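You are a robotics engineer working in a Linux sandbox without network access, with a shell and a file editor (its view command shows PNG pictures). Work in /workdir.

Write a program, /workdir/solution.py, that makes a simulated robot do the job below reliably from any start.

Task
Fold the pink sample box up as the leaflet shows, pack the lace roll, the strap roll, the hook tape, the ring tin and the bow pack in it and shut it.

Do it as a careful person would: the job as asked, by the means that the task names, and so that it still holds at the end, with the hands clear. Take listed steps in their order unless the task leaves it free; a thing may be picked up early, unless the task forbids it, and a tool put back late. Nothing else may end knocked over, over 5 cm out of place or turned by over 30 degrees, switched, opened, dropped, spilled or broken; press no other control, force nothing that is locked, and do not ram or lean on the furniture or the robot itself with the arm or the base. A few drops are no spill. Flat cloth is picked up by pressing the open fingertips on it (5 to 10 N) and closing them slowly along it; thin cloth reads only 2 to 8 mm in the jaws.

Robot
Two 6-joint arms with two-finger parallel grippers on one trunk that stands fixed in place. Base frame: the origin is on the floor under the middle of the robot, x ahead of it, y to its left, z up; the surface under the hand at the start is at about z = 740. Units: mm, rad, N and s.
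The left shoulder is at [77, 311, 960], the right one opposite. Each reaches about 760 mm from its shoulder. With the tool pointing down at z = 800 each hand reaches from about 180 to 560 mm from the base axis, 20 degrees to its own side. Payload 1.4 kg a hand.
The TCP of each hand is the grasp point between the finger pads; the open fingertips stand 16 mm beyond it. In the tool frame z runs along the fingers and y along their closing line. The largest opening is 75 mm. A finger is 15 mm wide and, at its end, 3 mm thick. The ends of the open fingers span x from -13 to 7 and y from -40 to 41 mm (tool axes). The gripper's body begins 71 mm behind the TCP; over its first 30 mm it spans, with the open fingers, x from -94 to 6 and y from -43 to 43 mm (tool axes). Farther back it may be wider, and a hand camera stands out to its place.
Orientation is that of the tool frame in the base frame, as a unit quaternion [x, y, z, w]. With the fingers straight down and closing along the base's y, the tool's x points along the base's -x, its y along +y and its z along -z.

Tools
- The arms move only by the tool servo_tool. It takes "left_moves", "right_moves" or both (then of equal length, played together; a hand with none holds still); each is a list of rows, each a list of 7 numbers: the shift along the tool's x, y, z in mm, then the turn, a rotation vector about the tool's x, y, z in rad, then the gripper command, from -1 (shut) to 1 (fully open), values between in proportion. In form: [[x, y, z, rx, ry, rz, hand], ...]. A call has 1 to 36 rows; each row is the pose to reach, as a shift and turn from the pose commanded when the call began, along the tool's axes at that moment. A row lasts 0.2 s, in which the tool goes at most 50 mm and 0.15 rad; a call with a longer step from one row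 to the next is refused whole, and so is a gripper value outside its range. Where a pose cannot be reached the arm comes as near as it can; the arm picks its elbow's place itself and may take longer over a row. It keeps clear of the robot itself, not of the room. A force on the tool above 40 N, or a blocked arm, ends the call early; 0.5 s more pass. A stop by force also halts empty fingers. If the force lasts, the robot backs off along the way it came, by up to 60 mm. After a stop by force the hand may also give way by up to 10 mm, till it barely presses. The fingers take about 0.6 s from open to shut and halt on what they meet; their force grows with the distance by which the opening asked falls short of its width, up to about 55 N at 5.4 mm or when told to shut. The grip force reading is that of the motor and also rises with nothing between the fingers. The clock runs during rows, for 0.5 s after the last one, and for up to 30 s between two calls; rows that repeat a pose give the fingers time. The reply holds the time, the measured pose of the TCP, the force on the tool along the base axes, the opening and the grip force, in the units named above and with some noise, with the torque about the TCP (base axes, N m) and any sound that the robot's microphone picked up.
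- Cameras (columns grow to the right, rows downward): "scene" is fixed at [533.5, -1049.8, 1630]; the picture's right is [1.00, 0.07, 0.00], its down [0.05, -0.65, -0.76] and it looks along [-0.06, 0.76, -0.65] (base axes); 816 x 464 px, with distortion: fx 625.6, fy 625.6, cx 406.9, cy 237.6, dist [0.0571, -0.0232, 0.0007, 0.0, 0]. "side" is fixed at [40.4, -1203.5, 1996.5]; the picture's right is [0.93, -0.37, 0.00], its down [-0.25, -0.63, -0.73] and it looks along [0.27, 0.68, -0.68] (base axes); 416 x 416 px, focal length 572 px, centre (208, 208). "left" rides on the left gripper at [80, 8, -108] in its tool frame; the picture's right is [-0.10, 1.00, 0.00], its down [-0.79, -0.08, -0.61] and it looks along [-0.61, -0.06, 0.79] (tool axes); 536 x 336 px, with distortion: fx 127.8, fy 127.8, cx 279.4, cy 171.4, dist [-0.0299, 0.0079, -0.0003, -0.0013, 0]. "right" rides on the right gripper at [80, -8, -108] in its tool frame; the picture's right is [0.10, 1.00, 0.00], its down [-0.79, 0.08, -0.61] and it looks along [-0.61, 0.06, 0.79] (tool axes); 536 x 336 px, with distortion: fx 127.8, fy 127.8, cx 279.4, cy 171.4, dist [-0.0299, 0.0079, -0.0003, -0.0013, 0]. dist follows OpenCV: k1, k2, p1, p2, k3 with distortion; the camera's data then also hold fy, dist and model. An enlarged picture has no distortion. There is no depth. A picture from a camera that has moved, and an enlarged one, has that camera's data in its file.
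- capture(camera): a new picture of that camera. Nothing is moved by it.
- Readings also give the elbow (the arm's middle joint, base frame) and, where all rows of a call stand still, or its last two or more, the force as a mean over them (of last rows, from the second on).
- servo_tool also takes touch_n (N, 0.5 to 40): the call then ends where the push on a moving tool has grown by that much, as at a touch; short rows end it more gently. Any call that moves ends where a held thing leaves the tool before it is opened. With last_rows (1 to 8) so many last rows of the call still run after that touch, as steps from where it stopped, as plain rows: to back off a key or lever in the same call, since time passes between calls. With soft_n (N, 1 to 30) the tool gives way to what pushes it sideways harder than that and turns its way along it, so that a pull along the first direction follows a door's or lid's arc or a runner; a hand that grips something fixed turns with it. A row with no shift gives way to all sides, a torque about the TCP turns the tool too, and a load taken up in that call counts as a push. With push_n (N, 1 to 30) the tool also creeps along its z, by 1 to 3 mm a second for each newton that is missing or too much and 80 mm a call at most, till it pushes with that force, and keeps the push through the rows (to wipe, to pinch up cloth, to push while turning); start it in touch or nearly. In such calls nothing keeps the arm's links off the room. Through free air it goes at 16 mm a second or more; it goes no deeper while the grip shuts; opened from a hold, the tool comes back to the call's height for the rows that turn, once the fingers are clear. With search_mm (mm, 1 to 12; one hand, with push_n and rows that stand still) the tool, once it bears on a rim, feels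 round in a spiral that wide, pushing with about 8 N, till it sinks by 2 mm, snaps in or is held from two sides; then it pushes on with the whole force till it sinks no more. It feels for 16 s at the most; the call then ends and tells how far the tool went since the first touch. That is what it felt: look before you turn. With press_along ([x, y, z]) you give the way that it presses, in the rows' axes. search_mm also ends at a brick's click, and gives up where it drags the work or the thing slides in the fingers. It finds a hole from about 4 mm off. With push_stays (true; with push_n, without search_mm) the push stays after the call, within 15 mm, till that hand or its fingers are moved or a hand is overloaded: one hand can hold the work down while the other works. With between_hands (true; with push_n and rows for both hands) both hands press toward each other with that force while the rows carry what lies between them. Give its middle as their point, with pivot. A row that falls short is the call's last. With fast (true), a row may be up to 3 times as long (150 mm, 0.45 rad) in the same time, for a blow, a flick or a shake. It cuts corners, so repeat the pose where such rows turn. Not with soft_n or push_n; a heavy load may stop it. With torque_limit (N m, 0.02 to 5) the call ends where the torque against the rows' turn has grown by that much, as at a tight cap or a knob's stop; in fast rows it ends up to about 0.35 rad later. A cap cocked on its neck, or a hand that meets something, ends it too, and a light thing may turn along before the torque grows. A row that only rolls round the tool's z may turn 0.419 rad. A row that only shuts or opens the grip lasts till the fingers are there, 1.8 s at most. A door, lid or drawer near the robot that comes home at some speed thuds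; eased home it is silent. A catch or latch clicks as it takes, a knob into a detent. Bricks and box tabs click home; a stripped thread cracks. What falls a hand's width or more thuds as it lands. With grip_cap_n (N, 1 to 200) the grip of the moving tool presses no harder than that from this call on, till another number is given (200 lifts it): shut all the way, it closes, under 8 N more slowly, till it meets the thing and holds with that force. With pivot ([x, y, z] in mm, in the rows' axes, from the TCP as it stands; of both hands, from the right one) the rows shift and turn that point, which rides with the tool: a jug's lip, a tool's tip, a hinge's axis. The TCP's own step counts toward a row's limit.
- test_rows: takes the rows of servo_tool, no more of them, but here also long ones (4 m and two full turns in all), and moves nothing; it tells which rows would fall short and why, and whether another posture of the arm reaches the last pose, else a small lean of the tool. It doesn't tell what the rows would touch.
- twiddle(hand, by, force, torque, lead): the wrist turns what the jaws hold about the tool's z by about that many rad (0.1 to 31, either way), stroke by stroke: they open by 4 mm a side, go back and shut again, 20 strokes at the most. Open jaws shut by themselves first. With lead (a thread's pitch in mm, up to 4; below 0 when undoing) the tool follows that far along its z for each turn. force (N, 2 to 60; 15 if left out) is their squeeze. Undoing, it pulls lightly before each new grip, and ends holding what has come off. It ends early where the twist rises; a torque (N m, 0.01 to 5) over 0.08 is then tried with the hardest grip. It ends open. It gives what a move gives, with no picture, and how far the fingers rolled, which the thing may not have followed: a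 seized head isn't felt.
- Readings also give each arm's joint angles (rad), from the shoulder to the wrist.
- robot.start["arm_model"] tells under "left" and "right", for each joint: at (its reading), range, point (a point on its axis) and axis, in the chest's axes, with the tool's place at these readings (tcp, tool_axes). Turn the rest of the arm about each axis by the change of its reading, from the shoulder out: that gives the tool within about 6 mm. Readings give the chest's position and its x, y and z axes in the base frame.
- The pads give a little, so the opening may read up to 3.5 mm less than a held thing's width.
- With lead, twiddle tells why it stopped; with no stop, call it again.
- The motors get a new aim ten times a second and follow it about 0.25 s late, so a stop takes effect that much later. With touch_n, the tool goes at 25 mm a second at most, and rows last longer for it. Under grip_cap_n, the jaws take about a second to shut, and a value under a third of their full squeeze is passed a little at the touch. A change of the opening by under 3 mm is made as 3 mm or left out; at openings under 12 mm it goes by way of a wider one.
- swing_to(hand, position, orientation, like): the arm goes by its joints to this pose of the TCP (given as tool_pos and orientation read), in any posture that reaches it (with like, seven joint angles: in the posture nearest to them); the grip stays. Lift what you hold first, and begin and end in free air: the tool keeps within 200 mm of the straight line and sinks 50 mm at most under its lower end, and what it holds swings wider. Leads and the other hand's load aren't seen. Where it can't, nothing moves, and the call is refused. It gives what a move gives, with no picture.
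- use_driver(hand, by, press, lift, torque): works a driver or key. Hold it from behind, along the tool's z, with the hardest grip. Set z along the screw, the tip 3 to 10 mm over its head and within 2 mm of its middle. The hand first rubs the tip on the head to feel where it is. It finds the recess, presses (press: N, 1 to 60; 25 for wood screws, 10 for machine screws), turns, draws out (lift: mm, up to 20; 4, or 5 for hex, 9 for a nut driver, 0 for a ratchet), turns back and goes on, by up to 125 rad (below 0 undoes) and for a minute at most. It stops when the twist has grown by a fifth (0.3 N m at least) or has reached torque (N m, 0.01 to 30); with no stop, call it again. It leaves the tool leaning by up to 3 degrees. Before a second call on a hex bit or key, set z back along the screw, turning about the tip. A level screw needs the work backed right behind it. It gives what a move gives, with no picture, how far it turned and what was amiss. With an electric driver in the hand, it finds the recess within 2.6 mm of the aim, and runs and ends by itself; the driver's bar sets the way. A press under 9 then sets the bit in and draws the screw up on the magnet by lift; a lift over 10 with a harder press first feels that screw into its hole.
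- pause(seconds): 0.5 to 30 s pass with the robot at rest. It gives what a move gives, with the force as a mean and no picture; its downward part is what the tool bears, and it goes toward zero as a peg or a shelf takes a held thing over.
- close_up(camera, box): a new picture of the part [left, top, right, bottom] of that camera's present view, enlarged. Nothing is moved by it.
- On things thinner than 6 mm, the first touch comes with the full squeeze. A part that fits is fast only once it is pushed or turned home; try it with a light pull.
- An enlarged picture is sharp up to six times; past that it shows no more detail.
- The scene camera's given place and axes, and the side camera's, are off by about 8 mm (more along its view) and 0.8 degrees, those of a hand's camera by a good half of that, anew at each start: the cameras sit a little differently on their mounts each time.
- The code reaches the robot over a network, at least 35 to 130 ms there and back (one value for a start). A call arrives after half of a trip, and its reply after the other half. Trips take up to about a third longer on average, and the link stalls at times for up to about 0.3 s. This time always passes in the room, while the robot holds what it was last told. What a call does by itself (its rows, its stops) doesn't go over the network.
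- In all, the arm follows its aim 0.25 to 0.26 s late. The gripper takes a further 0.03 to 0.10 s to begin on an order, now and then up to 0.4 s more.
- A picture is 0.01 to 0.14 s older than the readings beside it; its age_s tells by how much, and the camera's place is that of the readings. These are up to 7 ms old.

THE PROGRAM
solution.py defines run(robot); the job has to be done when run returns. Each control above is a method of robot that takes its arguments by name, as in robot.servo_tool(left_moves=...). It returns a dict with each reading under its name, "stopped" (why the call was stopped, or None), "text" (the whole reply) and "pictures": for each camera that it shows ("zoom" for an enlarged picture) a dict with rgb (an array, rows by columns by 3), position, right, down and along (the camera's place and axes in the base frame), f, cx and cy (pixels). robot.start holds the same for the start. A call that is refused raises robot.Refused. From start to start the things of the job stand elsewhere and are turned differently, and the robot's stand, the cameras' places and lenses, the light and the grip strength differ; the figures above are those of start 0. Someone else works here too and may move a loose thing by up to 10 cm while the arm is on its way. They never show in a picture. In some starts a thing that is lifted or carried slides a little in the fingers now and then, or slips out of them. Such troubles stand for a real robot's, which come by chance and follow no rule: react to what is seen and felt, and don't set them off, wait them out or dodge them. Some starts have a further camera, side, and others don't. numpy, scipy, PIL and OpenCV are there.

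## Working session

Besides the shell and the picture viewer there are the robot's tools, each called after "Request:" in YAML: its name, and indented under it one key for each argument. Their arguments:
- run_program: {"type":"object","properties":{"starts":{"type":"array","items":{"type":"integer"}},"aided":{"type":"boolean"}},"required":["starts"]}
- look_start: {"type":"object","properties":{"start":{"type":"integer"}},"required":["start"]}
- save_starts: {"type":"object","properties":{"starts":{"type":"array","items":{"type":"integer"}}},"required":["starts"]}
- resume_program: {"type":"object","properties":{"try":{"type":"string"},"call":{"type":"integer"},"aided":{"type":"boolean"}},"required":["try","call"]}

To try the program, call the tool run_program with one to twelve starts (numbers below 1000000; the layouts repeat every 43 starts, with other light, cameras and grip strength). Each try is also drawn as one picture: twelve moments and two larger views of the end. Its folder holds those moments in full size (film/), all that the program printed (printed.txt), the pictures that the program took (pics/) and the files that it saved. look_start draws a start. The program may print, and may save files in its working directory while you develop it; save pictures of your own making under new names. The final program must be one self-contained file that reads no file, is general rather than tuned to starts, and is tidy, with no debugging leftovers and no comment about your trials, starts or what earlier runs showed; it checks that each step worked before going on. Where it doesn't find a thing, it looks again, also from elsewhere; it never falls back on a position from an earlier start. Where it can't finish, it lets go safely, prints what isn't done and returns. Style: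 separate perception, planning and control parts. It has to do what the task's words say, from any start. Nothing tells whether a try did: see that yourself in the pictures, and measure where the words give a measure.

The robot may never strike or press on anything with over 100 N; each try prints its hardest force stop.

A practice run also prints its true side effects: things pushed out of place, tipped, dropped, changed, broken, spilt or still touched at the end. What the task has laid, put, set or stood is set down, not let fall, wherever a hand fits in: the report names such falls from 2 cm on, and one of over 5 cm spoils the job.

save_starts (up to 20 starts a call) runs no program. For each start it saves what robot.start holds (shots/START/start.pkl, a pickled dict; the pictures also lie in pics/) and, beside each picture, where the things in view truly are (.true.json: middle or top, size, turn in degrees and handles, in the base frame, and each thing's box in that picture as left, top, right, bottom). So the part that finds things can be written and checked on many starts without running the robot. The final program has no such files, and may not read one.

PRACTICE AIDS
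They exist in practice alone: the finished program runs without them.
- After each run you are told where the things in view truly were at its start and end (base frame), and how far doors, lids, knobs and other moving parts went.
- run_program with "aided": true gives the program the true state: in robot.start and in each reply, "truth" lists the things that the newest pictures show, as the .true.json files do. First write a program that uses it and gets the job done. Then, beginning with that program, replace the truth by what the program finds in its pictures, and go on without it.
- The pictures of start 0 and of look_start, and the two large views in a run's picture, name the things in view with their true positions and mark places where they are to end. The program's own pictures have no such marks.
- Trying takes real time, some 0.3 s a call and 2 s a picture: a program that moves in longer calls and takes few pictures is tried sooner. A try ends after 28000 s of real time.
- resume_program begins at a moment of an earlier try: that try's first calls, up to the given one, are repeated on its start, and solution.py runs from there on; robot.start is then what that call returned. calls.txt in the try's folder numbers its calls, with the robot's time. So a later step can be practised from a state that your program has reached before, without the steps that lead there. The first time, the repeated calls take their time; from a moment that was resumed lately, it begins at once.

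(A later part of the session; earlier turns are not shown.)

```bash
cd /workdir; python3 w/lg.py 78 2 | cut -c1-330 | head -48; python3 w/lg.py 78 5 | cut -c1-330 | head -60
```

```text
##### 078_start2

66 things lace [-2.2 0.6] 0.83; strap [-0.9 -2. ] 0.89; hook [1.5 1.9] 0.87; ring [0.7 1.1] 0.75; bow [3.7 0.8] 1 0.88
66 >> raise_panel (l left side -1 L0 A0) 55 128 cost 0.2. {ls=17} d3s15p128 63.6/16 45.1/0 =16; {ls=32} d2s15p128 64.7/9 39.8/14 39.8/13 =30; {ls=58} d2s15p128 reached 62.7/10 37.8/0 24.1/0 =59;.
105 >> crease Overfold(l left side -1 L0 A28) 88 cost 0.2. {ls=81}. {ls=86 lfe=5 lbe=-7 !lfe:+11}
139 >> raise_panel (l right side 1 L0 A-56) 55 128 cost 0.3. {rs=21} d3s15p128 66.4/16 56.6/6 =20; {rs=35} d2s15p128 67.2/12 49.6/3 37.5/16 =35; {rs=70} d2s15p128 reached 56.6/5 24.4/1 24.4/0 =69; {lbe=-4 !lfe:+9}
178 >> crease Overfold(l right side 1 L0 A-28) 88 cost 0.2. {rs=85 rfe=-5 rbe=-4 lfe=1 !lfe:+7}. {rs=89 rfe=-9 rbe=-10 ls=84 lfe=-1 llw=3}
212 >> fold_ear Roll(r left front ear -1 L0 first=0) Hold(l L0 (40, 160) T180 t0) cost 0 {lfe=-6}. {rs=87 ls=88 lfe=82}
234 >> fold_ear Roll(r right front ear 1 L-16 first=20) Hold(l L0 (40, 160) T210 t0) cost 0.9..
248 TROUBLE the fingers have missed the card
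248 246 r tip [ 86. -116. 70.] aim [ 86. -116. 69.] F [-0. 0. 0.] ask 40 w 39.8/0
248 247 r tip [ 94. -117. 32.] aim [ 86. -116. 24.] F [-5. 2. 2.] ask 40 w 40/0
248 248 r tip [ 87. -116. 23.] aim [ 86. -116. 24.] F [-2. 1. 0.] ask 0 w 0/34 {rs=76}...
270 things lace [-0.2 -1.4] 0.57; strap [-0.9 -2. ] 0.89; hook [0.5 2.9] 0.74; ring [5.2 0.6] 0.65; bow [ 3.5 -0.4] 1 0.89
270 >> fold_ear Roll(r right front ear 1 L-16 first=20) Hold(l L0 (40, 160) T210 t0) cost 0.9 {rfe=-12}.
282 TROUBLE the fingers have missed the card
282 280 r tip [ 87. -116. 68.] aim [ 86. -116. 69.] F [-2. 1. -0.] ask 40 w 40/0
282 281 r tip [ 84. -115. 21.] aim [ 86. -116. 24.] F [-7. 4. -0.] ask 40 w 40/0
282 282 r tip [ 86. -116. 22.] aim [ 86. -116. 24.] F [-3. 1. -0.] ask 0 w 0/34....
304 things lace [-1.2 -1.4] 0.58; strap [-1.9 -3. ] 0.88; hook [-0.5 1.9] 0.74; ring [5.7 2.1] 0.65; bow [3.4 0.5] 1 0.88
304 >> fold_ear Roll(r right front ear 1 L-16 first=20) Hold(l L0 (40, 160) T210 t0) cost 0.9..
319 TROUBLE the fingers have missed the card
319 317 r tip [ 86. -116. 68.] aim [ 86. -116. 69.] F [ 0. -0. -0.] ask 40 w 39.8/0
319 318 r tip [ 86. -116. 24.] aim [ 86. -116. 24.] F [-2. 1. 1.] ask 40 w 39.8/0
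319 319 r tip [ 84. -116. 21.] aim [ 86. -116. 24.] F [-0. 0. -0.] ask 0 w 0/39... {lbe=-6}
341 things lace [-1.2 -2.4] 0.57; strap [-1.9 -3. ] 0.89; hook [1.5 0.9] 0.75; ring [5.2 1.6] 0.66; bow [3.2 0.3] 1 0.88
341 >> fold_ear Roll(r right front ear 1 L-16 first=20) Hold(l L0 (40, 160) T210 t0) cost 0.9..
354 TROUBLE the fingers have missed the card
354 352 r tip [ 84. -115. 65.] aim [ 86. -116. 69.] F [-5. 1. -0.] ask 40 w 39.8/0
354 353 r tip [ 84. -115. 19.] aim [ 86. -116. 24.] F [-3. 0. 0.] ask 40 w 39.8/0
354 354 r tip [ 83. -114. 17.] aim [ 86. -116. 24.] F [-2. 1. -0.] ask 0 w 0/44....
376 things lace [-2.2 -1.4] 0.58; strap [-1.9 -2. ] 0.90; hook [0.5 2.9] 0.73; ring [4.7 2.1] 0.65; bow [3. 1.1] 1 0.89
376 >> fold_ear Roll(r right front ear 1 L-16 first=20) Hold(l L0 (40, 160) T210 t0) cost 0.9..
387 TROUBLE the fingers have missed the card
387 385 r tip [ 86. -116. 69.] aim [ 86. -116. 69.] F [-6. 2. 0.] ask 40 w 39.8/0
387 386 r tip [ 87. -116. 23.] aim [ 86. -116. 24.] F [-2. 1. 0.] ask 40 w 39.8/0
387 387 r tip [ 85. -115. 18.] aim [ 86. -116. 24.] F [-0. 0. -0.] ask 0 w 0/38....
409 things lace [-0.2 -2.4] 0.58; strap [-1.9 -3. ] 0.90; hook [0.5 1.9] 0.75; ring [5.2 0.6] 0.66; bow [ 3.9 -0. ] 1 0.89
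409 >> fold_ear Roll(r right front ear 1 L-16 first=20) Hold(l L0 (40, 160) T210 t0) cost 0.8..
420 TROUBLE the fingers have missed the card
420 418 r tip [ 85. -116. 69.] aim [ 86. -116. 69.] F [-2. 0. -1.] ask 40 w 40/0
420 419 r tip [ 88. -115. 29.] aim [ 86. -116. 24.] F [-1. 1. 0.] ask 40 w 40/0
420 420 r tip [ 84. -114. 22.] aim [ 86. -116. 24.] F [-2. 1. -0.] ask 0 w 0/37....
442 things lace [-3.2 -1.4] 0.54; strap [-1.9 -3. ] 0.89; hook [-0.5 2.9] 0.73; ring [4.7 1.1] 0.64; bow [2.7 0.8] 1 0.89
442 FAILED folding in the right front ear Trouble('it does not stay as it should')
##### 078_start5

66 things lace [ 1.9 -0.3] 0.56; strap [ 1.3 -0.2] 0.84; hook [-3.9 0.8] 0.90; ring [-2.9 0.5] 0.73; bow [-2.6 -1.7] 1 0.83
66 >> raise_panel (l right side -1 L0 A56) 55 128 cost 1.1. {rs=8 E2,-5,-0.3} d3s15p128 65.9/16 34.9/0 =12; { E2,-5,-0.4 !rs:-11} d2s16p128 64.6/12 41.0/13 =19; {rs=-1 E3,-5,-0.3 !rs:-25} d3s18p128 65.3/17 39.7/15 =24; {rs=31 E2,-5,-0.9} d3s19p128 63.0/16 37.4/17 =29;.
109 best_place from cost 15.1: (array([410., 0.]), 162) ['ring tin', 'bow pack'] 1s
109 >> transfer Grasp(r L0 T80) Grasp(r L0 T60) cost 0.5 [ 446. -288.] -> [ 366. -485.] [-65. 581.] [0.78 ring [-1.4 -1. ] moved [ 1.5 -1.5]] [0.79 ring [-2.1 -0.7] moved [ 0.5 -0.5]]
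129 >> transfer Grasp(r L0 T180) Grasp(r L0 T180) cost 1.4 [ 562. -246.] -> [ 546. -425.] [-217. 468.] [0.82 bow [-2.8 -0.9] 3 moved [-0.2 0.8]] [0.88 bow [-3.6 -0.3] 3 moved [-2.2 -1.2]]
148 >> drag Hold(l L0 (0, 0) T30 t0) cost 0..
158 >> drag Hold(l L0 (0, 0) T0 t0) cost 0..
167 >> raise_panel (r right side 1 L-6 A0) 55 128 cost 0.6. {rs=59} d2s19p128 reached 62.1/12 31.4/0 24.0/0 =59;.
186 >> crease Overfold(r right side 1 L-8 A-28) 88 cost 0.4. {rs=83}. {rs=88 rfe=-9 rbe=-8}
220 >> raise_panel (r left side -1 L-12 A56) 55 128 cost 1.9.
231 NOTE ['stopped in row 4 (right hand): the arm was blocked (hand on something outside); the commanded pose is now the measured one']
231 TROUBLE a move fell short: stopped in row 4 (right hand): the arm was blocked (hand on something outside); t
231 229 r tip [-83. 55. 5.] aim [-78. 56. 3.] F [-1. -2. 19.] ask 18 w 63.7/12
231 230 r tip [-88. 53. 3.] aim [-78. 56. 3.] F [-3. -2. 14.] ask 18 w 37.8/0
231 231 r tip [-126. 51. 28.] aim [-126. 51. 28.] F [-2. 0. 15.] ask 75 w 74.9/0 {ls=11}. {rs=86}.
254 things lace [ 1.9 -0.3] 0.12; strap [ 2.3 -4.2] 0.66; hook [-1.9 0.8] 0.84; ring [ 0.4 -1.2] 0.64; bow [-3.7 1.5] 5 0.71. {ls=13}
262 things lace [ 1.9 -1.3] 0.56
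262 best_place from cost 1.8: (array([390., 0.]), 140) [] 4s
262 >> draw Clasp(r right side 1 L0 A0) cost 0..
273 >> raise_panel (r left side -1 L0 A28) 55 128 cost 0.3. {ls=27} d2s19p128 65.9/17 47.4/6 =27; {ls=52} d2s19p128 reached 60.5/10 38.4/2 21.8/0 =53; {rfe=-12 ls=77 !ls:+7} d2s19p137 reached 44.5/2 22.7/0 22.7/0 =71; {ls=73}
312 >> crease Overfold(r left side -1 L0 A28) 88 cost 0.2 {rlw=3} {ls=85 lfe=-4 lbe=-5}. {ls=88 lfe=-10 lbe=-10}
346 >> fold_ear Roll(l right front ear -1 L-24 first=0) Hold(r L-24 (-40, 40) T150 t0) cost 1.2.. {rfe=79}
369 best_place from cost 10: (array([390., 0.]), 180) [] 22s
369 >> draw Clasp(r right side 1 L0 A0) cost 0..
380 >> fold_ear Roll(l left front ear 1 L0 first=0) Hold(r L0 (-40, 160) T330 t0) cost 0.. {lfe=82}
402 >> fold_ear Roll(r left back ear 1 L0 first=0) Hold(l L0 (40, -150) T60 t0) cost 0.. {ls=85 lbe=85}
425 >> fold_ear Roll(r right back ear -1 L0 first=20) Hold(l L0 (-40, -150) T0 t0) cost 0.5..
438 TROUBLE the fingers have missed the card
438 436 r tip [ 90. 105. 69.] aim [ 90. 105. 69.] F [-3. -2. -0.] ask 40 w 40/0
438 437 r tip [107. 104. 32.] aim [ 90. 105. 24.] F [2. 0. 5.] ask 40 w 40.3/1
438 438 r tip [ 94. 103. 24.] aim [ 90. 105. 24.] F [3. 1. 4.] ask 0 w 0/11 {rs=70 rbe=-12}...
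459 things lace [ 1.9 -1.3] 0.12; strap [ 3.3 -5.2] 0.64; hook [-0.9 0.8] 0.83; ring [-0.1 -0.7] 0.64; bow [-3.9 -0.6] 5 0.72..
467 things lace [ 1.9 -1.3] 0.58
467 >> fold_ear Roll(r right back ear -1 L0 first=20) Hold(l L0 (-40, -150) T0 t0) cost 0.5..
479 TROUBLE the fingers have missed the card
479 477 r tip [ 91. 105. 69.] aim [ 90. 105. 69.] F [-0. -0. 1.] ask 40 w 40/0
479 478 r tip [ 93. 104. 23.] aim [ 90. 105. 24.] F [2. 2. 1.] ask 40 w 40/0
479 479 r tip [ 93. 106. 21.] aim [ 90. 105. 24.] F [-0. 0. -0.] ask 0 w 0/36....
500 things lace [ 1.9 -1.3] 0.11; strap [ 2.3 -4.2] 0.65; hook [-0.9 0.8] 0.84; ring [ 0.4 -1.2] 0.64; bow [-4.1 0.2] 5 0.72..
508 things lace [ 1.9 -1.3] 0.57
508 >> fold_ear Roll(r right back ear -1 L0 first=20) Hold(l L0 (-40, -150) T0 t0) cost 0.5..
519 TROUBLE the fingers have missed the card
519 517 r tip [ 90. 105. 69.] aim [ 90. 105. 69.] F [2. 1. 0.] ask 40 w 39.7/0
519 518 r tip [ 90. 104. 24.] aim [ 90. 105. 24.] F [ 0. -0. 1.] ask 40 w 39.7/0
519 519 r tip [ 90. 104. 23.] aim [ 90. 105. 24.] F [-0. -0. -0.] ask 0 w 0/32. {rfe=76}..
540 things lace [ 1.9 -1.3] 0.10; strap [ 2.3 -5.2] 0.66; hook [-0.9 0.8] 0.83; ring [-0.1 -0.7] 0.65; bow [-4.2 0. ] 5 0.72..
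548 things lace [ 1.9 -1.3] 0.56
548 >> fold_ear Roll(r right back ear -1 L0 first=20) Hold(l L0 (-40, -150) T0 t0) cost 0.5..
561 TROUBLE the fingers have missed the card
561 559 r tip [ 89. 105. 69.] aim [ 90. 105. 69.] F [1. 1. 0.] ask 40 w 40/0
561 560 r tip [ 91. 105. 24.] aim [ 90. 105. 24.] F [ 0. -0. 0.] ask 40 w 40/0
561 561 r tip [ 91. 105. 23.] aim [ 90. 105. 24.] F [0. 0. 0.] ask 0 w 0/29 {rlw=-0}...
582 things lace [ 1.9 -1.3] 0.10; strap [ 1.3 -4.2] 0.66; hook [-0.9 1.8] 0.83; ring [ 0.4 -0.2] 0.64; bow [-3.4 0.9] 5 0.72..
590 things lace [ 1.9 -0.3] 0.55
590 >> fold_ear Roll(r right back ear -1 L0 first=20) Hold(l L0 (-40, -150) T0 t0) cost 0.5..
603 TROUBLE the fingers have missed the card
603 601 r tip [ 90. 105. 69.] aim [ 90. 105. 69.] F [1. 2. 0.] ask 40 w 39.7/0
603 602 r tip [ 91. 105. 24.] aim [ 90. 105. 24.] F [-2. -0. 1.] ask 40 w 39.7/0
```

```bash
cd /workdir; python3 w/lg.py 78 1 66 900 | cut -c1-300 | grep -v "^[0-9]* things"
```

```text
##### 078_start1

70 >> raise_panel (l right side 1 L0 A28) 55 128 cost 0.5. {rs=10 !rs:-6} d3s15p128 64.2/14 43.5/0 =16; {rs=24} d2s16p128 63.0/13 40.2/14 =23;
100 NOTE ['stopped in row 17 (left hand): the force on the tool passed its limit at 40 N (the readings are from after the stop); the commanded pose is now the measured one']
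100 TROUBLE a move fell short: stopped in row 17 (left hand): the force on the tool passed its limit at 40 N (th
100 98 l tip [ 73. -25. 5.] aim [ 75. -28. 3.] F [-2. -2. 22.] ask 75 w 75/0
100 99 l tip [ 73. -27. 5.] aim [ 75. -28. 3.] F [-1. -0. 22.] ask 21 w 63.3/15
100 100 l tip [113. -28. 20.] aim [113. -28. 20.] F [-2. -0. -0.] ask 21 w 38.4/2 {rs=30}...
122 >> raise_panel (l right side 1 L0 A0) 55 128 cost 0.7.
134 NOTE ['stopped in row 5 (left hand): the held thing left the tool; the commanded pose is now the measured one'] {rs=51} d2s16p128 62.4/11 31.8/8 23.1/2 =49; {rs=64} d2s16p128 reached 54.9/1 25.2/0 24.9/0 =65;.
151 >> crease Overfold(l right side -1 L8 A28) 88 cost 1.3. {rs=81}.
175 NOTE ['stopped in row 9 (left hand): the force on the tool passed its limit at 50 N (the readings are from after the stop); the commanded pose is now the measured one']
175 TROUBLE a move fell short: stopped in row 9 (left hand): the force on the tool passed its limit at 50 N (the
175 173 l tip [ 45. -28. 6.] aim [ 50. -28. 3.] F [-1. 0. 24.] ask 75 w 74.4/0
175 174 l tip [ 49. -30. 8.] aim [ 50. -28. 3.] F [ 4. 0. 24.] ask 45 w 44.4/0
175 175 l tip [ 72. -35. 16.] aim [ 72. -35. 16.] F [-2. -0. -2.] ask 7 w 15.3/0....
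197 >> crease Overfold(r right side 1 L-16 A-56) 88 cost 1.3. {rs=88 rfe=-7 rbe=-6}
214 best_place from cost 40.5: (array([350., 80.]), 140) ['bow pack'] 2s
214 >> transfer Grasp(r L0 T180) Grasp(r L0 T180) cost 0.3 [ 366. -257.] -> [ 362. -380.] [-144. 455.] [0.87 bow [2.7 1.9] 1 moved [ 0.8 -0.2]] [0.93 bow [2.7 3.6] 2 moved [-2.2 1.8]]
233 >> draw Clasp(l right side 1 L10 A0) cost 0..
246 >> raise_panel (r left side -1 L0 A56) 55 128 cost 0.3. {ls=22} d3s16p128 64.2/15 55.5/8 =20; {rs=85 ls=34} d2s16p128 66.3/14 44.7/8 37.2/15 =35; {ls=65} d2s16p128 reached 57.9/8 24.6/1 24.3/0 =65;.
284 >> crease Overfold(r left side -1 L0 A56) 88 cost 0.3. {ls=85 lfe=-3 !lbe:+5}. {ls=89 lfe=-8 lbe=-5}
317 >> fold_ear Roll(l right front ear -1 L0 first=0) Hold(r L0 (-40, 160) T0 t0) cost 0.. {rs=87 rfe=82 ls=86}
340 >> fold_ear Roll(l left front ear 1 L0 first=0) Hold(r L12 (-40, 160) T330 t0) cost 0.3. {lbe=-9} {lfe=81}
364 best_place from cost 10: (array([350., 40.]), 180) [] 26s
364 >> draw Clasp(l left side 1 L0 A0) cost 0..
374 >> fold_ear Roll(r left back ear 1 L0 first=0) Hold(l L0 (40, -150) T60 t0) cost 0.. {rs=84 lbe=3 !lbe:-81}
395 >> fold_ear Roll(r left back ear 1 L0 first=0) Hold(l L0 (40, -150) T60 t0) cost 0 { !lbe:-81} { !lbe:-82}
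408 TROUBLE the fingers have missed the card
408 406 r tip [-100. 119. 71.] aim [-100. 118. 70.] F [ 1. 1. -0.] ask 40 w 39.9/0
408 407 r tip [-101. 118. 27.] aim [-100. 118. 25.] F [1. 0. 1.] ask 40 w 39.9/0
408 408 r tip [-99. 119. 24.] aim [-100. 118. 25.] F [0. 1. 0.] ask 0 w 0/31 {lbe=84}...
429 >> fold_ear Roll(r right back ear -1 L8 first=20) Hold(l L12 (-40, -150) T30 t0) cost 1.4. {rbe=-10} {rs=87 rbe=88}
452 >> raise_panel (l wall top 1 L0 A0) 20 100 cost 0. {wt=12} d3s16p100 65.4/16 56.4/5 =10; {wt=17} d2s16p100 65.7/16 54.3/5 =16; {wt=23 !lfe:+12} d2s18p100 65.7/15 52.8/6 43.8/15 =22; {lfe=72}
491 >> lock_front RollOver(l front wall 1 L0 A20) Hold(r L12 (20, 35) T300 t0) cost 2.7.. {fw=88 wt=77 iw=10 rfe=95 lfe=95 !iw:-5} <click, click> { !iw:-88,rfe:+5,lfe:+5} { !wt:-9,iw:-82,rfe:+5,lfe:+5}
535 best_place from cost 3: stay [] 18s
535 >> lock_front RollOver(l front wall 1 L-8 A-20) Hold(r L12 (0, 20) T330 t-25) cost 3 { !wt:-9,iw:-82,rfe:+5} {fw=91 rs=90 !wt:-8,iw:-82,rfe:+5} { !wt:-7,iw:-82,rfe:+5,lfe:+5}
567 NOTE ['stopped in row 2 (left hand): the force on the tool passed its limit at 94 N (the readings are from after the stop); the commanded pose is now the measured one']
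567 TROUBLE a move fell short: stopped in row 2 (left hand): the force on the tool passed its limit at 94 N (the
567 565 l tip [ 21. -65. 34.] aim [ 21. -66. 32.] F [-1. 1. -0.] ask 0 w 9/29
567 566 l tip [ 22. -73. 29.] aim [ 22. -75. 12.] F [ 3. -0. 35.] ask 0 w 9/28
567 567 l tip [ 29. -88. 6.] aim [ 29. -88. 6.] F [1. 0. 0.] ask 28 w 27.9/0 { !wt:-7,iw:-83,rfe:+5,lfe:+5} { !wt:-7,iw:-83} { !wt:-7,iw:-83,rfe:+5,lfe:+5} { !wt:-7,iw:-83,rfe:+5,lfe:+5}
588 best_place from cost 2.9: stay [] 18s
588 >> lock_front RollOver(l front wall 1 L-8 A-20) Hold(r L12 (-20, 20) T330 t-25) cost 2.9 {wt=80 !wt:-6,iw:-82,lfe:+5} {iw=13 !iw:-80,lfe:+5} {wt=85 ls=89 lbe=82 !iw:-80,rfe:+5,lfe:+5}
621 NOTE ['stopped in row 2 (left hand): the force on the tool passed its limit at 192 N (the readings are from after the stop); the commanded pose is now the measured one']
621 TROUBLE a move fell short: stopped in row 2 (left hand): the force on the tool passed its limit at 192 N (th
621 619 l tip [ 23. -65. 34.] aim [ 23. -65. 31.] F [-0. 0. -0.] ask 0 w 9/28
621 620 l tip [ 24. -73. 30.] aim [ 23. -74. 11.] F [ 2. -0. 35.] ask 0 w 9/28
621 621 l tip [ 32. -89. 6.] aim [ 32. -89. 6.] F [-2. 2. 1.] ask 28 w 27.9/0 { !iw:-80,rfe:+5,lfe:+5} { !iw:-79} { !iw:-79,rfe:+5,lfe:+5} { !iw:-78,rfe:+5,lfe:+5}
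642 best_place from cost 3.3: stay [] 20s
642 >> lock_front RollOver(l front wall 1 L-8 A-20) Hold(r L12 (0, 20) T330 t-25) cost 3.3 {wt=88 iw=16 !iw:-77,rfe:+5} { !iw:-77,rfe:+5} { !wt:+5,iw:-77,rfe:+5,lfe:+5}
674 NOTE ['stopped in row 2 (left hand): the force on the tool passed its limit at 136 N (the readings are from after the stop); the commanded pose is now the measured one']
674 TROUBLE a move fell short: stopped in row 2 (left hand): the force on the tool passed its limit at 136 N (th
674 672 l tip [ 22. -65. 35.] aim [ 22. -65. 32.] F [-0. 0. -0.] ask 0 w 9/28
674 673 l tip [ 23. -72. 30.] aim [ 22. -74. 12.] F [ 2. 0. 34.] ask 0 w 9/28
674 674 l tip [ 31. -87. 6.] aim [ 31. -87. 6.] F [-1. 1. 1.] ask 28 w 27.9/0 {wt=91 !wt:+5,iw:-77,rfe:+5,lfe:+5} { !wt:+5,iw:-77} { !wt:+5,iw:-77,rfe:+5,lfe:+5} { !wt:+6,iw:-77,rfe:+5,lfe:+5}
695 best_place from cost 5.1: (array([370., 80.]), -160) ['hook tape', 'ring tin'] 19s
695 >> transfer Grasp(r L12 T100) Grasp(r L12 T60) cost 1.2 [ 545. -107.] -> [ 482. -380.] [-145. 412.] [0.87 hook [5.7 3.3] moved [5. 3.]] [0.91 hook [1.8 4.3] moved [0. 2.]]
716 >> transfer Grasp(r L12 T300) Grasp(r L12 T140) cost 1.3 [ 577. -186.] -> [ 272. -410.] [ 64. 448.] [0.85 ring [4.3 4.5] moved [-0.5 1.5]] [0.90 ring [2.6 3.8] moved [0.5 4.5]]
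733 >> draw Clasp(l left side 1 L0 A0) cost 0 { !wt:+6,iw:-76,rfe:+5,ls:-5,lfe:+6} {ls=85 !wt:+6,iw:-76,rfe:+5,lfe:+6}
744 >> lock_front RollOver(l front wall 1 L16 A20) Hold(r L-24 (20, 35) T30 t-25) cost 3.3 { !wt:+6,iw:-76,rfe:+5} {iw=18 !wt:+7,iw:-75,rfe:+5} {wt=80 iw=10 ls=88 !wt:-7,iw:-82,rfe:+5,lfe:+5}
768 NOTE ['stopped in row 2 (left hand): the force on the tool passed its limit at 43 N (the readings are from after the stop); the commanded pose is now the measured one']
768 TROUBLE a move fell short: stopped in row 2 (left hand): the force on the tool passed its limit at 43 N (the
768 765 r tip [ 14. 27. 130.] aim [ 15. 31. 130.] F [ 1. 1. -2.] ask 0 w 0/37
768 766 r tip [280. 426. 213.] aim [281. 428. 213.] F [-2. 2. 1.] ask 75 w 75/0
768 768 l tip [-22. -64. 20.] aim [-22. -64. 20.] F [0. 1. 0.] ask 42 w 42.3/0 {fw=88 !wt:-7,iw:-82,rfe:+5,lfe:+5} {fw=91 wt=85 iw=15} { !iw:-78,lfe:+5} { !iw:-78,lfe:+5}
790 best_place from cost 2.8: stay [] 19s
790 >> lock_front RollOver(l front wall 1 L0 A0) Hold(r L24 (-20, 35) T300 t-25) cost 2.8 { !iw:-76,lfe:+5} { !iw:-76,lfe:+5} {wt=71 iw=10 !wt:-16,iw:-82,rfe:+5,lfe:+5} { !wt:-17,iw:-79,rfe:+5,lfe:+5} {rbe=85 !wt:-17,iw:-78,rfe:+5,lfe:+5}
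841 FAILED locking the front wall Trouble('it does not stay as it should')
```

```bash
cd /workdir; grep -n "^class \|^def \|    def " n/c_see.py; sed -n '/^class EdgeMatches/,/^def find_thing/p' n/c_see.py
```

```text
12:def gripper_parts(width):
21:class Camera:
24:    def __init__(self, picture, arm):
31:    def put(self, tool):
35:    def project(self, points):
40:    def rays(self, pixels):
44:    def in_clear_field(self, points):
50:    def box_around(self, points):
60:class View(Camera):
63:    def __init__(self, picture, arm, room):
72:    def renew(self):
83:    def balance(self):
89:    def without(self, things):
98:    def cover(self, corners, margin):
106:    def cover_balls(self, balls):
111:    def sample(self, image, pixels):
118:    def from_above(self, image, points):
123:def plane_grid(xs, ys, height):
127:def match(scores, template):
133:def disc(radius):
137:def with_rim(shape, width):
146:def cut_edges():
168:def hangs_on(name, crease):
175:def edge_points(carton):
179:def cast_rays(carton, origin, rays):
194:class EdgeMatches:
199:    def __init__(self, view, carton, pivot, reach):
212:        def across(steps):
239:    def assign(self, change, spread):
246:class Fit:
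249:    def __init__(self, view, prior, doubt, pivot, wide_search=True):
257:    def carton(self):
262:    def refine(self, rounds=((4, 3, 2), (2, 1.5, 1.2))):
280:    def stray_pixels(self):
292:    def good(self):
296:    def clean(self):
300:def likely_places(view, carton, height, turns):
325:def likeness(view, thing, grid):
340:def silhouette(thing, place, eye, cell):
351:def find_thing(view, thing, xs, ys, floor):
373:def find_rim(views, grid):
394:def find_table(views, room):
408:def find_leaflet(views, room, middle):
434:class Calibration:
440:    def __init__(self, arms, height):
445:    def add(self, fit):
465:    def set(self, values):
470:    def misses(self, values, places):
484:    def solve(self):
488:        def residuals(x):
497:    def blank(self):
506:class Eyes:
507:    def __init__(self, rig):
515:    def shoot(self, arm, points=None, box=None):
530:    def scan(self, arm):
536:    def sight_blank(self, view):
552:    def expect(self, outcomes, spread):
558:    def doubt_folds(self):
563:    def believe(self, carton):
570:    def track(self, view, drift):
575:        def best_fit(place, drift):
592:    def spot(self, view, thing, reach=None):
606:    def find_room(self, views):
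611:    def find_things(self, views, reach=None):
class EdgeMatches:
    """Where, across each edge that should be in view, the picture looks as the model says it should."""

    HALF = 7            # pixels to either side of an edge that are compared

    def __init__(self, view, carton, pivot, reach):
        panels = EDGES[:, 0].astype(int)
        points = edge_points(carton)
        along = np.einsum("nij,nj->ni", carton.frames[panels, :3, :2], EDGES[:, 3:])
        pixels, depths = view.project(points)
        tangents = view.project(points + along)[0] - pixels
        keep = (depths > 40) & (length(tangents) * depths > 0.2 * view.f) & np.isfinite(view.sample(view.pink, pixels[None])[0])
        panels, points, pixels, depths = panels[keep], points[keep], pixels[keep], depths[keep]
        normals = unit(tangents[keep] @ [[0, 1], [-1, 0]])
        self.count = 0
        if len(panels) < 8:
            return

        def across(steps):
            return pixels[:, None] + normals[:, None] * steps[:, None]

        fine = np.arange(-self.HALF - 2, self.HALF + 2.1, 0.5)
        hits, pink = cast_rays(carton, view.camera[:3, 3], view.rays(across(fine)))
        blur = np.exp(-0.5 * ((fine[:, None] - np.arange(-self.HALF, self.HALF + 1)) / 1.15) ** 2)
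        expected = pink @ (blur / blur.sum(0))
        contrast = np.minimum(np.sum(expected ** 2, 1), np.sum((1 - expected) ** 2, 1))
        keep = (contrast > 0.5) & np.any(hits[:, np.abs(fine) < 2.6] == panels[:, None], 1)
        seen = view.sample(view.pink, across(np.arange(-reach - self.HALF - 1, reach + self.HALF + 2)))[keep]
        windows = np.lib.stride_tricks.sliding_window_view(seen, 2 * self.HALF + 1, 1)
        misfit = np.sum((windows - expected[keep, None]) ** 2, 2) / contrast[keep, None]
        before, here, after = misfit[:, :-2], misfit[:, 1:-1], misfit[:, 2:]
        dips = (here <= before) & (here < after)
        self.quality = np.where(dips, np.clip(1 - here, 0, 1), 0)
        self.offsets = np.arange(-reach, reach + 1) + np.where(dips, 0.5 * (before - after) / (before + after - 2 * here + 1e-9), 0)
        self.judged = np.isfinite(before + after)[:, reach]
        self.panels, self.pixels, self.count = panels[keep], pixels[keep], int(self.judged.sum())

        # How each edge point moves across its edge with the box's turn about the pivot, its shift and each fold.
        points, normals = points[keep], normals[keep]
        slope = np.c_[normals * view.f, -np.sum(normals * (self.pixels - view.centre), 1)] / depths[keep, None] @ view.camera[:3, :3].T
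        axes = np.einsum("pij,pj->pi", carton.frames[:, :3, :3], [panel.axis for panel in PANELS.values()])
        creases = carry(carton.frames, np.array([panel.crease for panel in PANELS.values()]))
        folding = np.sum(np.cross(axes, points[:, None] - creases) * slope[:, None], 2) * DEG * TURNED_BY[self.panels]
        self.slopes = np.c_[np.cross(points - pivot, slope), slope, folding]

    def assign(self, change, spread):
        """After a change of the model: how sure each edge's match is, and its offset."""
        weights = self.quality ** 2 * np.exp(-0.5 * ((self.offsets - (self.slopes @ change)[:, None]) / spread) ** 2)
        total = weights.sum(1) + 1e-12
        return total / (total + 0.15), np.sum(weights * self.offsets, 1) / total


class Fit:
    """The carton fitted to a view. `doubt` holds the prior's spreads: turn about `pivot`, shift, folds."""

    def __init__(self, view, prior, doubt, pivot, wide_search=True):
        self.view, self.prior, self.doubt, self.pivot = view, prior, doubt, pivot
        self.x = np.zeros(len(doubt))
        self.covariance, self.support = np.diag(doubt ** 2), np.zeros(len(NAMES))
        self.share, self.stray, self.score = 0.0, 1.0, -np.inf
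        self.refine(((16, 12, 9), (8, 6, 4), (4, 3, 2)) if wide_search else ((6, 4, 3), (3, 2, 2)))

    @property
    def carton(self):
        turn = rot(self.x[:3])
        move = pose(turn, self.pivot - turn @ self.pivot + self.x[3:6])
        return Carton(move @ self.prior.place, {name: self.prior.folds[name] + d for name, d in zip(NAMES, self.x[6:])})

    def refine(self, rounds=((4, 3, 2), (2, 1.5, 1.2))):
        for spreads in rounds:
            matches = EdgeMatches(self.view, self.carton, self.pivot + self.x[3:6], int(2 * spreads[0]) + 2)
            if matches.count < 8:
                return self
            change = np.zeros(len(self.x))
            for spread in np.repeat(spreads, 2):
                sure, offsets = matches.assign(change, spread)
                weighted = matches.slopes.T * sure / (1.5 + 0.5 * spread) ** 2
                self.covariance = np.linalg.inv(weighted @ matches.slopes + np.diag(self.doubt ** -2))
                change = self.covariance @ (weighted @ offsets - self.x / self.doubt ** 2)
            self.x = self.x + change
        sure = matches.assign(change, 1.5)[0] * matches.judged
        self.share = sure.sum() / matches.count / 0.85
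        self.support = np.bincount(matches.panels, sure, len(NAMES))
        self.score = sure.sum() - 0.3 * matches.count - 0.1 * self.stray_pixels() - 0.5 * np.sum((self.x / self.doubt) ** 2)
        return self

    def stray_pixels(self):
        """How many cells of a coarse grid are pink in the model but not in the picture, or pink on the table where it should be bare."""
        view, (rows, columns) = self.view, self.view.free.shape
        pixels = np.stack(np.meshgrid(np.arange(2, columns, 6), np.arange(2, rows, 6)), -1)
        rays, eye = view.rays(pixels), view.camera[:3, 3]
        pink = cast_rays(self.carton, eye, rays)[1]
        ahead = eye[0] + rays[..., 0] * (self.prior.place[2, 3] - eye[2]) / np.minimum(rays[..., 2], -1e-3)
        judged = (pink > 0) | (ahead > view.table[0]) & (ahead < view.table[1])
        self.stray = np.sum(judged & (np.abs(view.sample(view.pink, pixels) - pink) > 0.7)) / max(150, pink.sum())
        return self.stray * max(150, pink.sum())

    @property
    def good(self):
        return self.share > 0.5 and self.support.sum() > 18 and self.stray < 0.2

    @property
    def clean(self):
        return self.good and self.share > 0.78 and self.stray < 0.08


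def likely_places(view, carton, height, turns):
    """Places at which the carton's outline, as it shows from this view, covers the pink in the picture."""
    cell, middle = 6, apply(carton.place, [0, 60, 0])
    around = np.arange(-55, 56) * cell
    rays = plane_grid(middle[0] + around, middle[1] + around, height) - view.camera[:3, 3]
    template = with_rim(cast_rays(carton, view.camera[:3, 3], rays)[0] >= 0, 5)
    grid = plane_grid(np.arange(150, 760, cell), np.arange(-450, 520, cell), height)
    scores, found = np.nan_to_num(2 * view.from_above(view.pink, grid) - 1), []
    for turn in turns:
        response = match(scores, cv2.warpAffine(template, cv2.getRotationMatrix2D((55, 55), turn, 1), template.shape))
        found.append((response.max(), turn, response.argmax()))
    places = {}
    for _, turn, index in sorted(found, reverse=True):
        if len(places) < 3 and all(abs(wrapped((turn - other) * DEG)) > 15 * DEG for other in places):
            places[turn] = shifted(about(Z, middle, turn * DEG) @ carton.place, (grid.reshape(-1, 3)[index] - middle) * [1, 1, 0])
    return list(places.values())


# ---------------------------------------------------------------------------
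# Perception: the things to pack, the table and the leaflet
# ---------------------------------------------------------------------------

NEAREST_VIEW = 180      # nearer than this, the robot's own trunk hides the table


def likeness(view, thing, grid):
    """For points at the height of a thing's top: maps, from -1 to 1, of how much they look like it."""
    chroma = view.from_above(view.chroma, grid)
    if thing.name in COLOURS:
        apart = {name: length(chroma - colour) for name, colour in COLOURS.items()}
        own = apart.pop(thing.name)
        rest = np.min(list(apart.values()), 0)
        return [3 * (rest - own) / (rest + own)]
    brightness, cell = view.from_above(view.brightness, grid), grid[1, 0, 0] - grid[0, 0, 0]
    ground = np.nan_to_num(brightness, nan=np.median(view.brightness[view.free > 0]))
    for operation, size in ((cv2.MORPH_OPEN, 16), (cv2.MORPH_CLOSE, 85)):
        ground = cv2.morphologyEx(ground, operation, np.ones((int(size / cell) | 1,) * 2))
    return [np.minimum(ground - brightness - darker, 0.3 - length(chroma)) / 0.1 for darker in (0.4, 0.55, 0.7)]


def silhouette(thing, place, eye, cell):
    """A template of the thing's outline, as seen from the eye and drawn at the height of its top."""
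    half, top = int((thing.radius + 60) / cell), apply(place, Z * thing.height)
    rays = thing.corners(place) - eye
    points = (eye + rays * (top[2] - eye[2]) / rays[:, 2:] - top)[:, 1::-1] / cell + half
    shape = np.zeros((2 * half + 1,) * 2, np.uint8)
    cv2.fillConvexPoly(shape, cv2.convexHull(np.int32(16 * points)), 1, shift=4)
    core = cv2.distanceTransform(shape, cv2.DIST_L2, 3) > 9 / cell
    return with_rim(shape, int(round(6 / cell))) - core


def find_thing(view, thing, xs, ys, floor):
```

```bash
cd /workdir; sed -n '/^class View/,/^class EdgeMatches/p' n/c_see.py; sed -n '/    def believe/,/    def spot/p' n/c_see.py | head -120; cat w/tk.py
```

```text
class View(Camera):
    """An undistorted picture, with the parts that the robot itself covers masked out."""

    def __init__(self, picture, arm, room):
        super().__init__(picture, arm)
        self.table = room.near_edge - 100, room.leaflet_foot        # in x: where nothing but the box is pink
        self.rgb = cv2.GaussianBlur(picture["rgb"].astype(np.float32), (0, 0), 0.7)
        self.free = np.ones(self.shape, np.uint8)
        for part in gripper_parts(arm.width):
            self.cover(apply(self.tool, part), 0.045 * self.f)
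        self.renew()

    def renew(self):
        """Take the arm's present calibration and its camera's colour cast into account."""
        self.put(self.arm.pose_at(self.q))
        logs = np.log(self.rgb + 6)
        self.chroma = logs[..., ::2] - logs[..., 1:2] - self.arm.cast.astype(np.float32)
        self.brightness = logs.mean(2)
        red, blue = np.moveaxis(self.chroma, 2, 0)
        foreign = np.maximum(np.abs(blue - 0.04) - 0.17, red - 0.75)
        self.pink = np.clip((red - 0.04) / 0.26, 0, 1) * np.clip(1 - foreign / 0.1, 0, 1)
        return self

    def balance(self):
        """Learn the camera's colour cast from the greyish parts of the picture."""
        greyish = (length(self.chroma) < 0.2) & (self.free > 0) & (self.brightness > np.median(self.brightness))
        self.arm.cast = self.arm.cast + np.median(self.chroma[greyish], 0)
        return self.renew()

    def without(self, things):
        """The same view with these things masked out."""
        view = copy.copy(self)
        view.free = self.free.copy()
        for thing in things:
            if thing.place is not None:
                view.cover(thing.corners(), 4)
        return view

    def cover(self, corners, margin):
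        """Leave a convex body out of account."""
        pixels, depths = self.project(corners)
        if depths.min() > 5:
            hull = cv2.convexHull(np.int32(np.clip(pixels, -5000, 5000)))
            cv2.fillConvexPoly(self.free, hull, 0)
            cv2.polylines(self.free, [hull], True, 0, int(2 * margin) + 1)

    def cover_balls(self, balls):
        around = unit([v for v in itertools.product((-1, 0, 1), repeat=3) if any(v)])
        for ball in balls:
            self.cover(ball[:3] + ball[3] * around, 2)

    def sample(self, image, pixels):
        """The image's values at these pixels (an array of rows); NaN where nothing can be seen."""
        u, v = np.moveaxis(pixels.astype(np.float32), -1, 0)
        values = cv2.remap(image, u, v, cv2.INTER_LINEAR, borderMode=cv2.BORDER_REPLICATE)
        values[cv2.remap(self.free, u, v, cv2.INTER_NEAREST) == 0] = np.nan
        return values

    def from_above(self, image, points):
        pixels, depths = self.project(points)
        return self.sample(image, np.where(depths[..., None] > 20, pixels, -9))


def plane_grid(xs, ys, height):
    return np.stack(np.broadcast_arrays(xs[:, None], ys[None, :], float(height)), -1)


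def match(scores, template):
    """How well (-1 to 1) a square template fits a map of scores, centred at each of its cells."""
    padded = np.pad(scores, len(template) // 2)
    return cv2.matchTemplate(padded, template.astype(np.float32), cv2.TM_CCORR) / np.abs(template).sum()


def disc(radius):
    return cv2.getStructuringElement(cv2.MORPH_ELLIPSE, (2 * radius + 1,) * 2)


def with_rim(shape, width):
    """A template of a shape (1) with a rim (-1) around it."""
    return 2.0 * shape - cv2.dilate(shape.astype(np.uint8), disc(width))


# ---------------------------------------------------------------------------
# Perception: the carton, by the edges of its panels
# ---------------------------------------------------------------------------

def cut_edges():
    """Points along the cut edges as (panel, x, y, direction x, direction y); which sides of each panel are cut."""
    samples, cut = [], np.zeros(OUTLINES.shape[:2], bool)
    for index, panel in enumerate(PANELS.values()):
        flags = []
        for start, end, normal in zip(panel.corners, np.roll(panel.corners, -1, 0), panel.normals):
            count = max(1, int(length(end - start) / 5))
            points = start + np.outer((np.arange(count) + 0.5) / count, end - start)
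            bare = outside(points + 0.3 * normal).min(0) > 0
            flags.append(bare.mean() > 0.5)
            on_tab = (points[:, 1] < -176) & (np.abs(np.abs(points[:, 0]) - 56) < 21)
            samples += [(index, *point, *unit(end - start)) for point in points[bare & ~on_tab & flags[-1]]]
        cut[index] = np.resize(flags, cut.shape[1])
    return np.array(samples), cut


EDGES, CUT_SIDES = cut_edges()
# Each panel as a solid: planes (n, d), and whether each is pink. A cut shows the bare card.
SOLIDS = np.array([np.vstack([np.insert(sides, 2, 0, 1), [0, 0, 1, CARD], [0, 0, -1, 0]]) for sides in OUTLINES])
PINK_SIDES = np.c_[~CUT_SIDES, np.ones((len(PANELS), 2), bool)]


def hangs_on(name, crease):
    return name is not None and (name == crease or hangs_on(PANELS[name].parent, crease))


TURNED_BY = np.array([[hangs_on(name, crease) and crease != "base" for crease in NAMES] for name in NAMES])


def edge_points(carton):
    return carry(carton.frames[EDGES[:, 0].astype(int)], np.c_[EDGES[:, 1:3], np.full(len(EDGES), CARD / 2)])


def cast_rays(carton, origin, rays):
    """For each ray the panel that it meets first (-1: none), and whether it shows pink there."""
    normals = SOLIDS[..., :3] @ np.swapaxes(carton.frames[:, :3, :3], 1, 2)
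    inside = SOLIDS[..., 3] + np.sum(normals * (carton.frames[:, None, :3, 3] - origin), -1)
    rates = normals.astype(np.float32) @ rays.reshape(-1, 3).T.astype(np.float32) + np.float32(1e-12)
    reach = inside[..., None].astype(np.float32) / rates
    entries = np.where(rates < 0, reach, -np.inf)
    near = entries.max(1)
    near[(near > np.where(rates > 0, reach, np.inf).min(1)) | (near < 0)] = np.inf
    first, each = near.argmin(0), np.arange(near.shape[1])
    hit = np.isfinite(near[first, each])
    pink = hit & PINK_SIDES[first, entries[first, :, each].argmax(1)]
    return np.where(hit, first, -1).reshape(rays.shape[:-1]), pink.reshape(rays.shape[:-1])


class EdgeMatches:
    def believe(self, carton):
        """What is packed goes along with the box."""
        for thing in self.room.things:
            if thing.packed:
                thing.place = carton.place @ inverse(self.carton.place) @ thing.place
        self.carton = carton

    def track(self, view, drift):
        """Fit the carton to a view; it may have shifted by about `drift`. False if it is not found there."""
        view, place = view.without(self.room.things), self.carton.place
        place = level(*place[:2, 3], self.room.height, yaw_of(place))

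        def best_fit(place, drift):
            doubt = np.r_[0.4 * DEG, 0.4 * DEG, drift * DEG / 3, drift, drift, 1.2, self.spreads]
            return max((Fit(view, self.carton.folded(outcome).placed(place), doubt, place[:3, 3], wide_search)
                        for outcome in self.outcomes for wide_search in (False, True)), key=lambda fit: fit.score).refine()

        fit = best_fit(place, drift)
        if not fit.clean:
            places = likely_places(view, fit.carton.placed(place), self.room.height, range(-30, 31, 5))
            fit = max([fit] + [best_fit(place, 9) for place in places[:2]], key=lambda other: other.score + 8 * (other is fit))
        self.fit = fit
        found = fit.good and self.room.has_room_for(fit.carton)
        if found:
            self.believe(fit.carton)
            touched = np.abs(list(self.carton.folds.values())) > 4
            self.spreads, self.outcomes = np.hypot(np.sqrt(np.diag(fit.covariance)[6:]), np.where(touched, 1.2, 0.3)), [{}]
        return found

    def spot(self, view, thing, reach=None):
"""tk.py run start [from to]: redo the logged looks; list fold errors of panels in view"""
exec(open('/workdir/w/rp.py').read())
import time
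run=int(sys.argv[1]); lo,hi=(int(sys.argv[3]),int(sys.argv[4])) if len(sys.argv)>3 else (0,9999)
LOG['offline']=True; ns['say']=lambda *a:None
for st in sys.argv[2].split(','):
    R=Replay(run,int(st)); bad=[]; n=0; t0=time.process_time(); last=None
    for i,x in enumerate(R.shots):
        if 'drift' not in x or not lo<=x['n']<=hi: continue
        v=R.view(i); e=R.eyes; prior=dict(e.carton.folds); ok=e.track(v,x['drift']); t=true_carton(); n+=1
        f=Fit(v.without(e.room.things),t,np.r_[[2*DEG]*3,[8]*3,[0.3]*len(NAMES)],v.tool[:3,3]).refine()
        c=e.carton; d={k:c.folds[k]-t.folds[k] for k in NAMES}; d['wall top']+=d.pop('inner wall')
        sup=dict(zip(NAMES,f.support)); sup['wall top']=sup['inner wall']
        out=' '.join('%s%+.0f(%.0f,%d)'%(short(k),a,t.folds[k],sup[k]) for k,a in d.items() if abs(a)>3.5 and sup[k]>3)
        if out or not ok: bad.append('%d%s %s'%(x['n'],'' if ok else ' BAD',out))
    print('start',st,n,'looks',len(bad),'off; %.1fs a look:'%((time.process_time()-t0)/n),'; '.join(bad))
```

```bash
cd /workdir; cat w/sh.py; cat w/draw.py | head -30; grep -n "see" runs/078_start1/log.txt | awk -F'[:/]' '$2>385 && $2<400 || $2>490 && $2<540' | cut -c1-170; sed -n '/    def expect/,/    def believe/p' n/c_see.py; sed -n '/def inspection_pose/,$p' n/e_plan.py
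```

```text
"""sh.py run:start:n ... : overlay of the tracker's result (green) and the fit with true folds (blue)"""
exec(open('/workdir/w/rp.py').read())
LOG['offline']=True; ns['say']=lambda *a:None
ims=[];labels=[];cache={}
for a in sys.argv[1:]:
    run,st,n=map(int,a.split(':'))
    if (run,st) not in cache: cache={(run,st):Replay(run,st)}
    R=cache[run,st]; i=R.index(n); x=R.shots[i]; v=R.view(i); e=R.eyes; e.track(v,x.get('drift',6)); t=true_carton(); g=e.fit
    f=Fit(v.without(e.room.things),t,np.r_[[2*DEG]*3,[8]*3,[0.3]*len(NAMES)],v.tool[:3,3]).refine()
    ims.append(overlay(v,[g.carton,f.carton],1.4)); labels.append('%s fit %.0f/%.2f/%.2f true %.0f/%.2f/%.2f'%(a,g.score,g.share,g.stray,f.score,f.share,f.stray))
    print(labels[-1], [(short(k),round(g.carton.folds[k]),round(t.folds[k]),int(g.support[j])) for j,k in enumerate(NAMES) if abs(g.carton.folds[k]-t.folds[k])>4])
sheet(ims,2,labels)
def overlay(view,cartons,scale=1):
    im=np.clip(view.rgb*1.3,0,255).astype(np.uint8).copy(); im[view.free==0]//=2
    for c,col in zip(cartons,[(0,255,0),(0,160,255),(255,255,0)]):
        if c is None: continue
        p=EDGES[:,0].astype(int); P=carry(c.frames[p],np.c_[EDGES[:,1:3],np.full(len(EDGES),CARD/2)]); u,d=view.project(P)
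        hit=cast_rays(c,view.camera[:3,3],P-view.camera[:3,3])[0]
        for (a,b),z,h,k in zip(u,d,hit,p):
            if z>30 and abs(a)<2000 and abs(b)<2000 and h in(k,-1): cv2.circle(im,(int(round(a)),int(round(b))),1 if col[2]==0 and col[0]==0 else 0,col,-1)
    return cv2.resize(im,(int(536*scale),int(336*scale)),interpolation=cv2.INTER_AREA)
def sheet(ims,cols,labels=None):
    ims=[i.copy() for i in ims]
    for i,l in zip(ims,labels or []): cv2.putText(i,str(l),(4,14),0,0.45,(255,255,0),1)
    while len(ims)%cols: ims.append(ims[0]*0)
    cv2.imwrite('/workdir/w/m.png',np.vstack([np.hstack(ims[i:i+cols]) for i in range(0,len(ims),cols)])[...,::-1])
116:395/762s  see r  0.93/112/0.00 (349 46 178) rs=84 lbe=3 | err [ 3.1  0.7 -0. ] 0.2 rs:-2 lbe:-81 0.1s
119:398/770s  see l  1.01/108/0.00 (347 47 178)  | err [ 1.5  1.5 -0. ] 0.1 lbe:-81 0.0s
144:491/921s  see l  0.98/152/0.01 (345 35 178) lfe=72 | err [0.4 0.6 0.5] 0.2 wt:+2 lfe:+3 0.1s
147:494/929s  see r  0.98/117/0.01 (345 37 178)  | err [-0.1  2.7 -0.2] 0.3 wt:+2 0.0s
148:499/938s  see l  0.98/140/0.01 (346 34 178)  | err [ 0.9 -0.6  0.1] 0.1 wt:+2 iw:-2 0.1s
149:513/965s  see l  0.98/112/0.00 (345 36 178) fw=88 wt=77 iw=10 rfe=95 lfe=95 | err [ 0.7  1.1 -1.3] 0.3 wt:+4 iw:-5 lfe:-4 0.2s
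151:526/986s  see l  0.97/102/0.00 (345 35 178)  | err [ 0.3 -0.4 -0.7] -0.3 wt:-3 iw:-88 rfe:+5 lfe:+5 0.2s
152:535/1000s  see l  0.99/145/0.00 (343 35 178)  | err [-1.5 -0.8 -0.2] -0.1 wt:-9 iw:-82 rfe:+5 lfe:+5 0.1s
156:538/1027s  see r  0.87/94/0.01 (345 38 178)  | err [-0.1  2.2 -0.4] 0.2 wt:-9 iw:-82 rfe:+5 0.1s
    def expect(self, outcomes, spread):
        """The folds should now be about as in one of these outcomes, the likeliest first, or else as they were."""
        self.outcomes = [{name: outcome.get(name, self.carton.folds[name]) for other in outcomes for name in other}
                         for outcome in [*outcomes, {}]]
        self.spreads[[NAMES.index(name) for name in self.outcomes[0]]] = spread

    def doubt_folds(self):
        """Leave every crease that has been bent, or that hangs on one, open to a fresh measurement."""
        bent = np.abs(list(self.carton.folds.values())) > 4
        self.spreads = np.maximum(self.spreads, 4 * TURNED_BY[:, bent].any(1))

    def believe(self, carton):
    def inspection_pose(self, camera, carton, names):
        """A pose, not far from the hand's present one, for a good look at some panels and the rest of the box."""
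        arm, points = camera.arm, edge_points(carton)
        wanted = points[np.isin(EDGES[:, 0], [index for index, name in enumerate(NAMES) if any(hangs_on(name, n) for n in names)])]
        tools, shares = self.viewpoints(camera, carton, np.vstack([points[::6], np.resize(wanted, (50, 3))]), (85, 170))
        costs = [length(camera.put(tool).camera[:3, 3] - wanted.mean(0)) / 200 + length(arm.joints(tool)[0] - arm.q) / 3 for tool in tools]
        return tools[np.argmin(costs - 5 * shares)] if len(tools) else arm.aim.tool

    def sighting_poses(self, camera, blank, count):
        """Varied poses from which a hand's camera sees much of the blank's outline, the highest first."""
        arm, tools = camera.arm, self.viewpoints(camera, blank, edge_points(blank), (75, 150))[0]
        joints, chosen = arm.joints(tools)[0], [int(tools[:, 2, 3].argmax())]
        apart = length((joints[:, None] - joints) * [1.5, 1.5, 1.5, 1, 1, 0.4])
        while len(chosen) < count:
            chosen.append(int(apart[chosen].min(0).argmax()))
        order = [chosen.pop(0)]
        while chosen:
            order.append(chosen.pop(int(apart[order[-1], chosen].argmin())))
        return tools[order]
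```

```bash
cd /workdir; export OMP_NUM_THREADS=1; python3 w/sh.py 78:1:395 78:1:513 78:1:526 78:1:535
```

```text
78:1:395 fit 68/0.93/0.00 true 68/0.97/0.00 [('lbe', 3, 84, 15)]
78:1:513 fit 70/0.98/0.00 true 74/0.98/0.00 [('iw', 10, 15, 5)]
78:1:526 fit 64/0.97/0.00 true 63/0.97/0.00 [('iw', 10, 98, 1), ('rfe', 95, 90, 0), ('lfe', 95, 90, 0)]
78:1:535 fit 94/0.99/0.00 true 88/0.99/0.00 [('wt', 77, 86, 1), ('iw', 10, 93, 8), ('rfe', 95, 90, 0), ('lfe', 95, 90, 0)]
```

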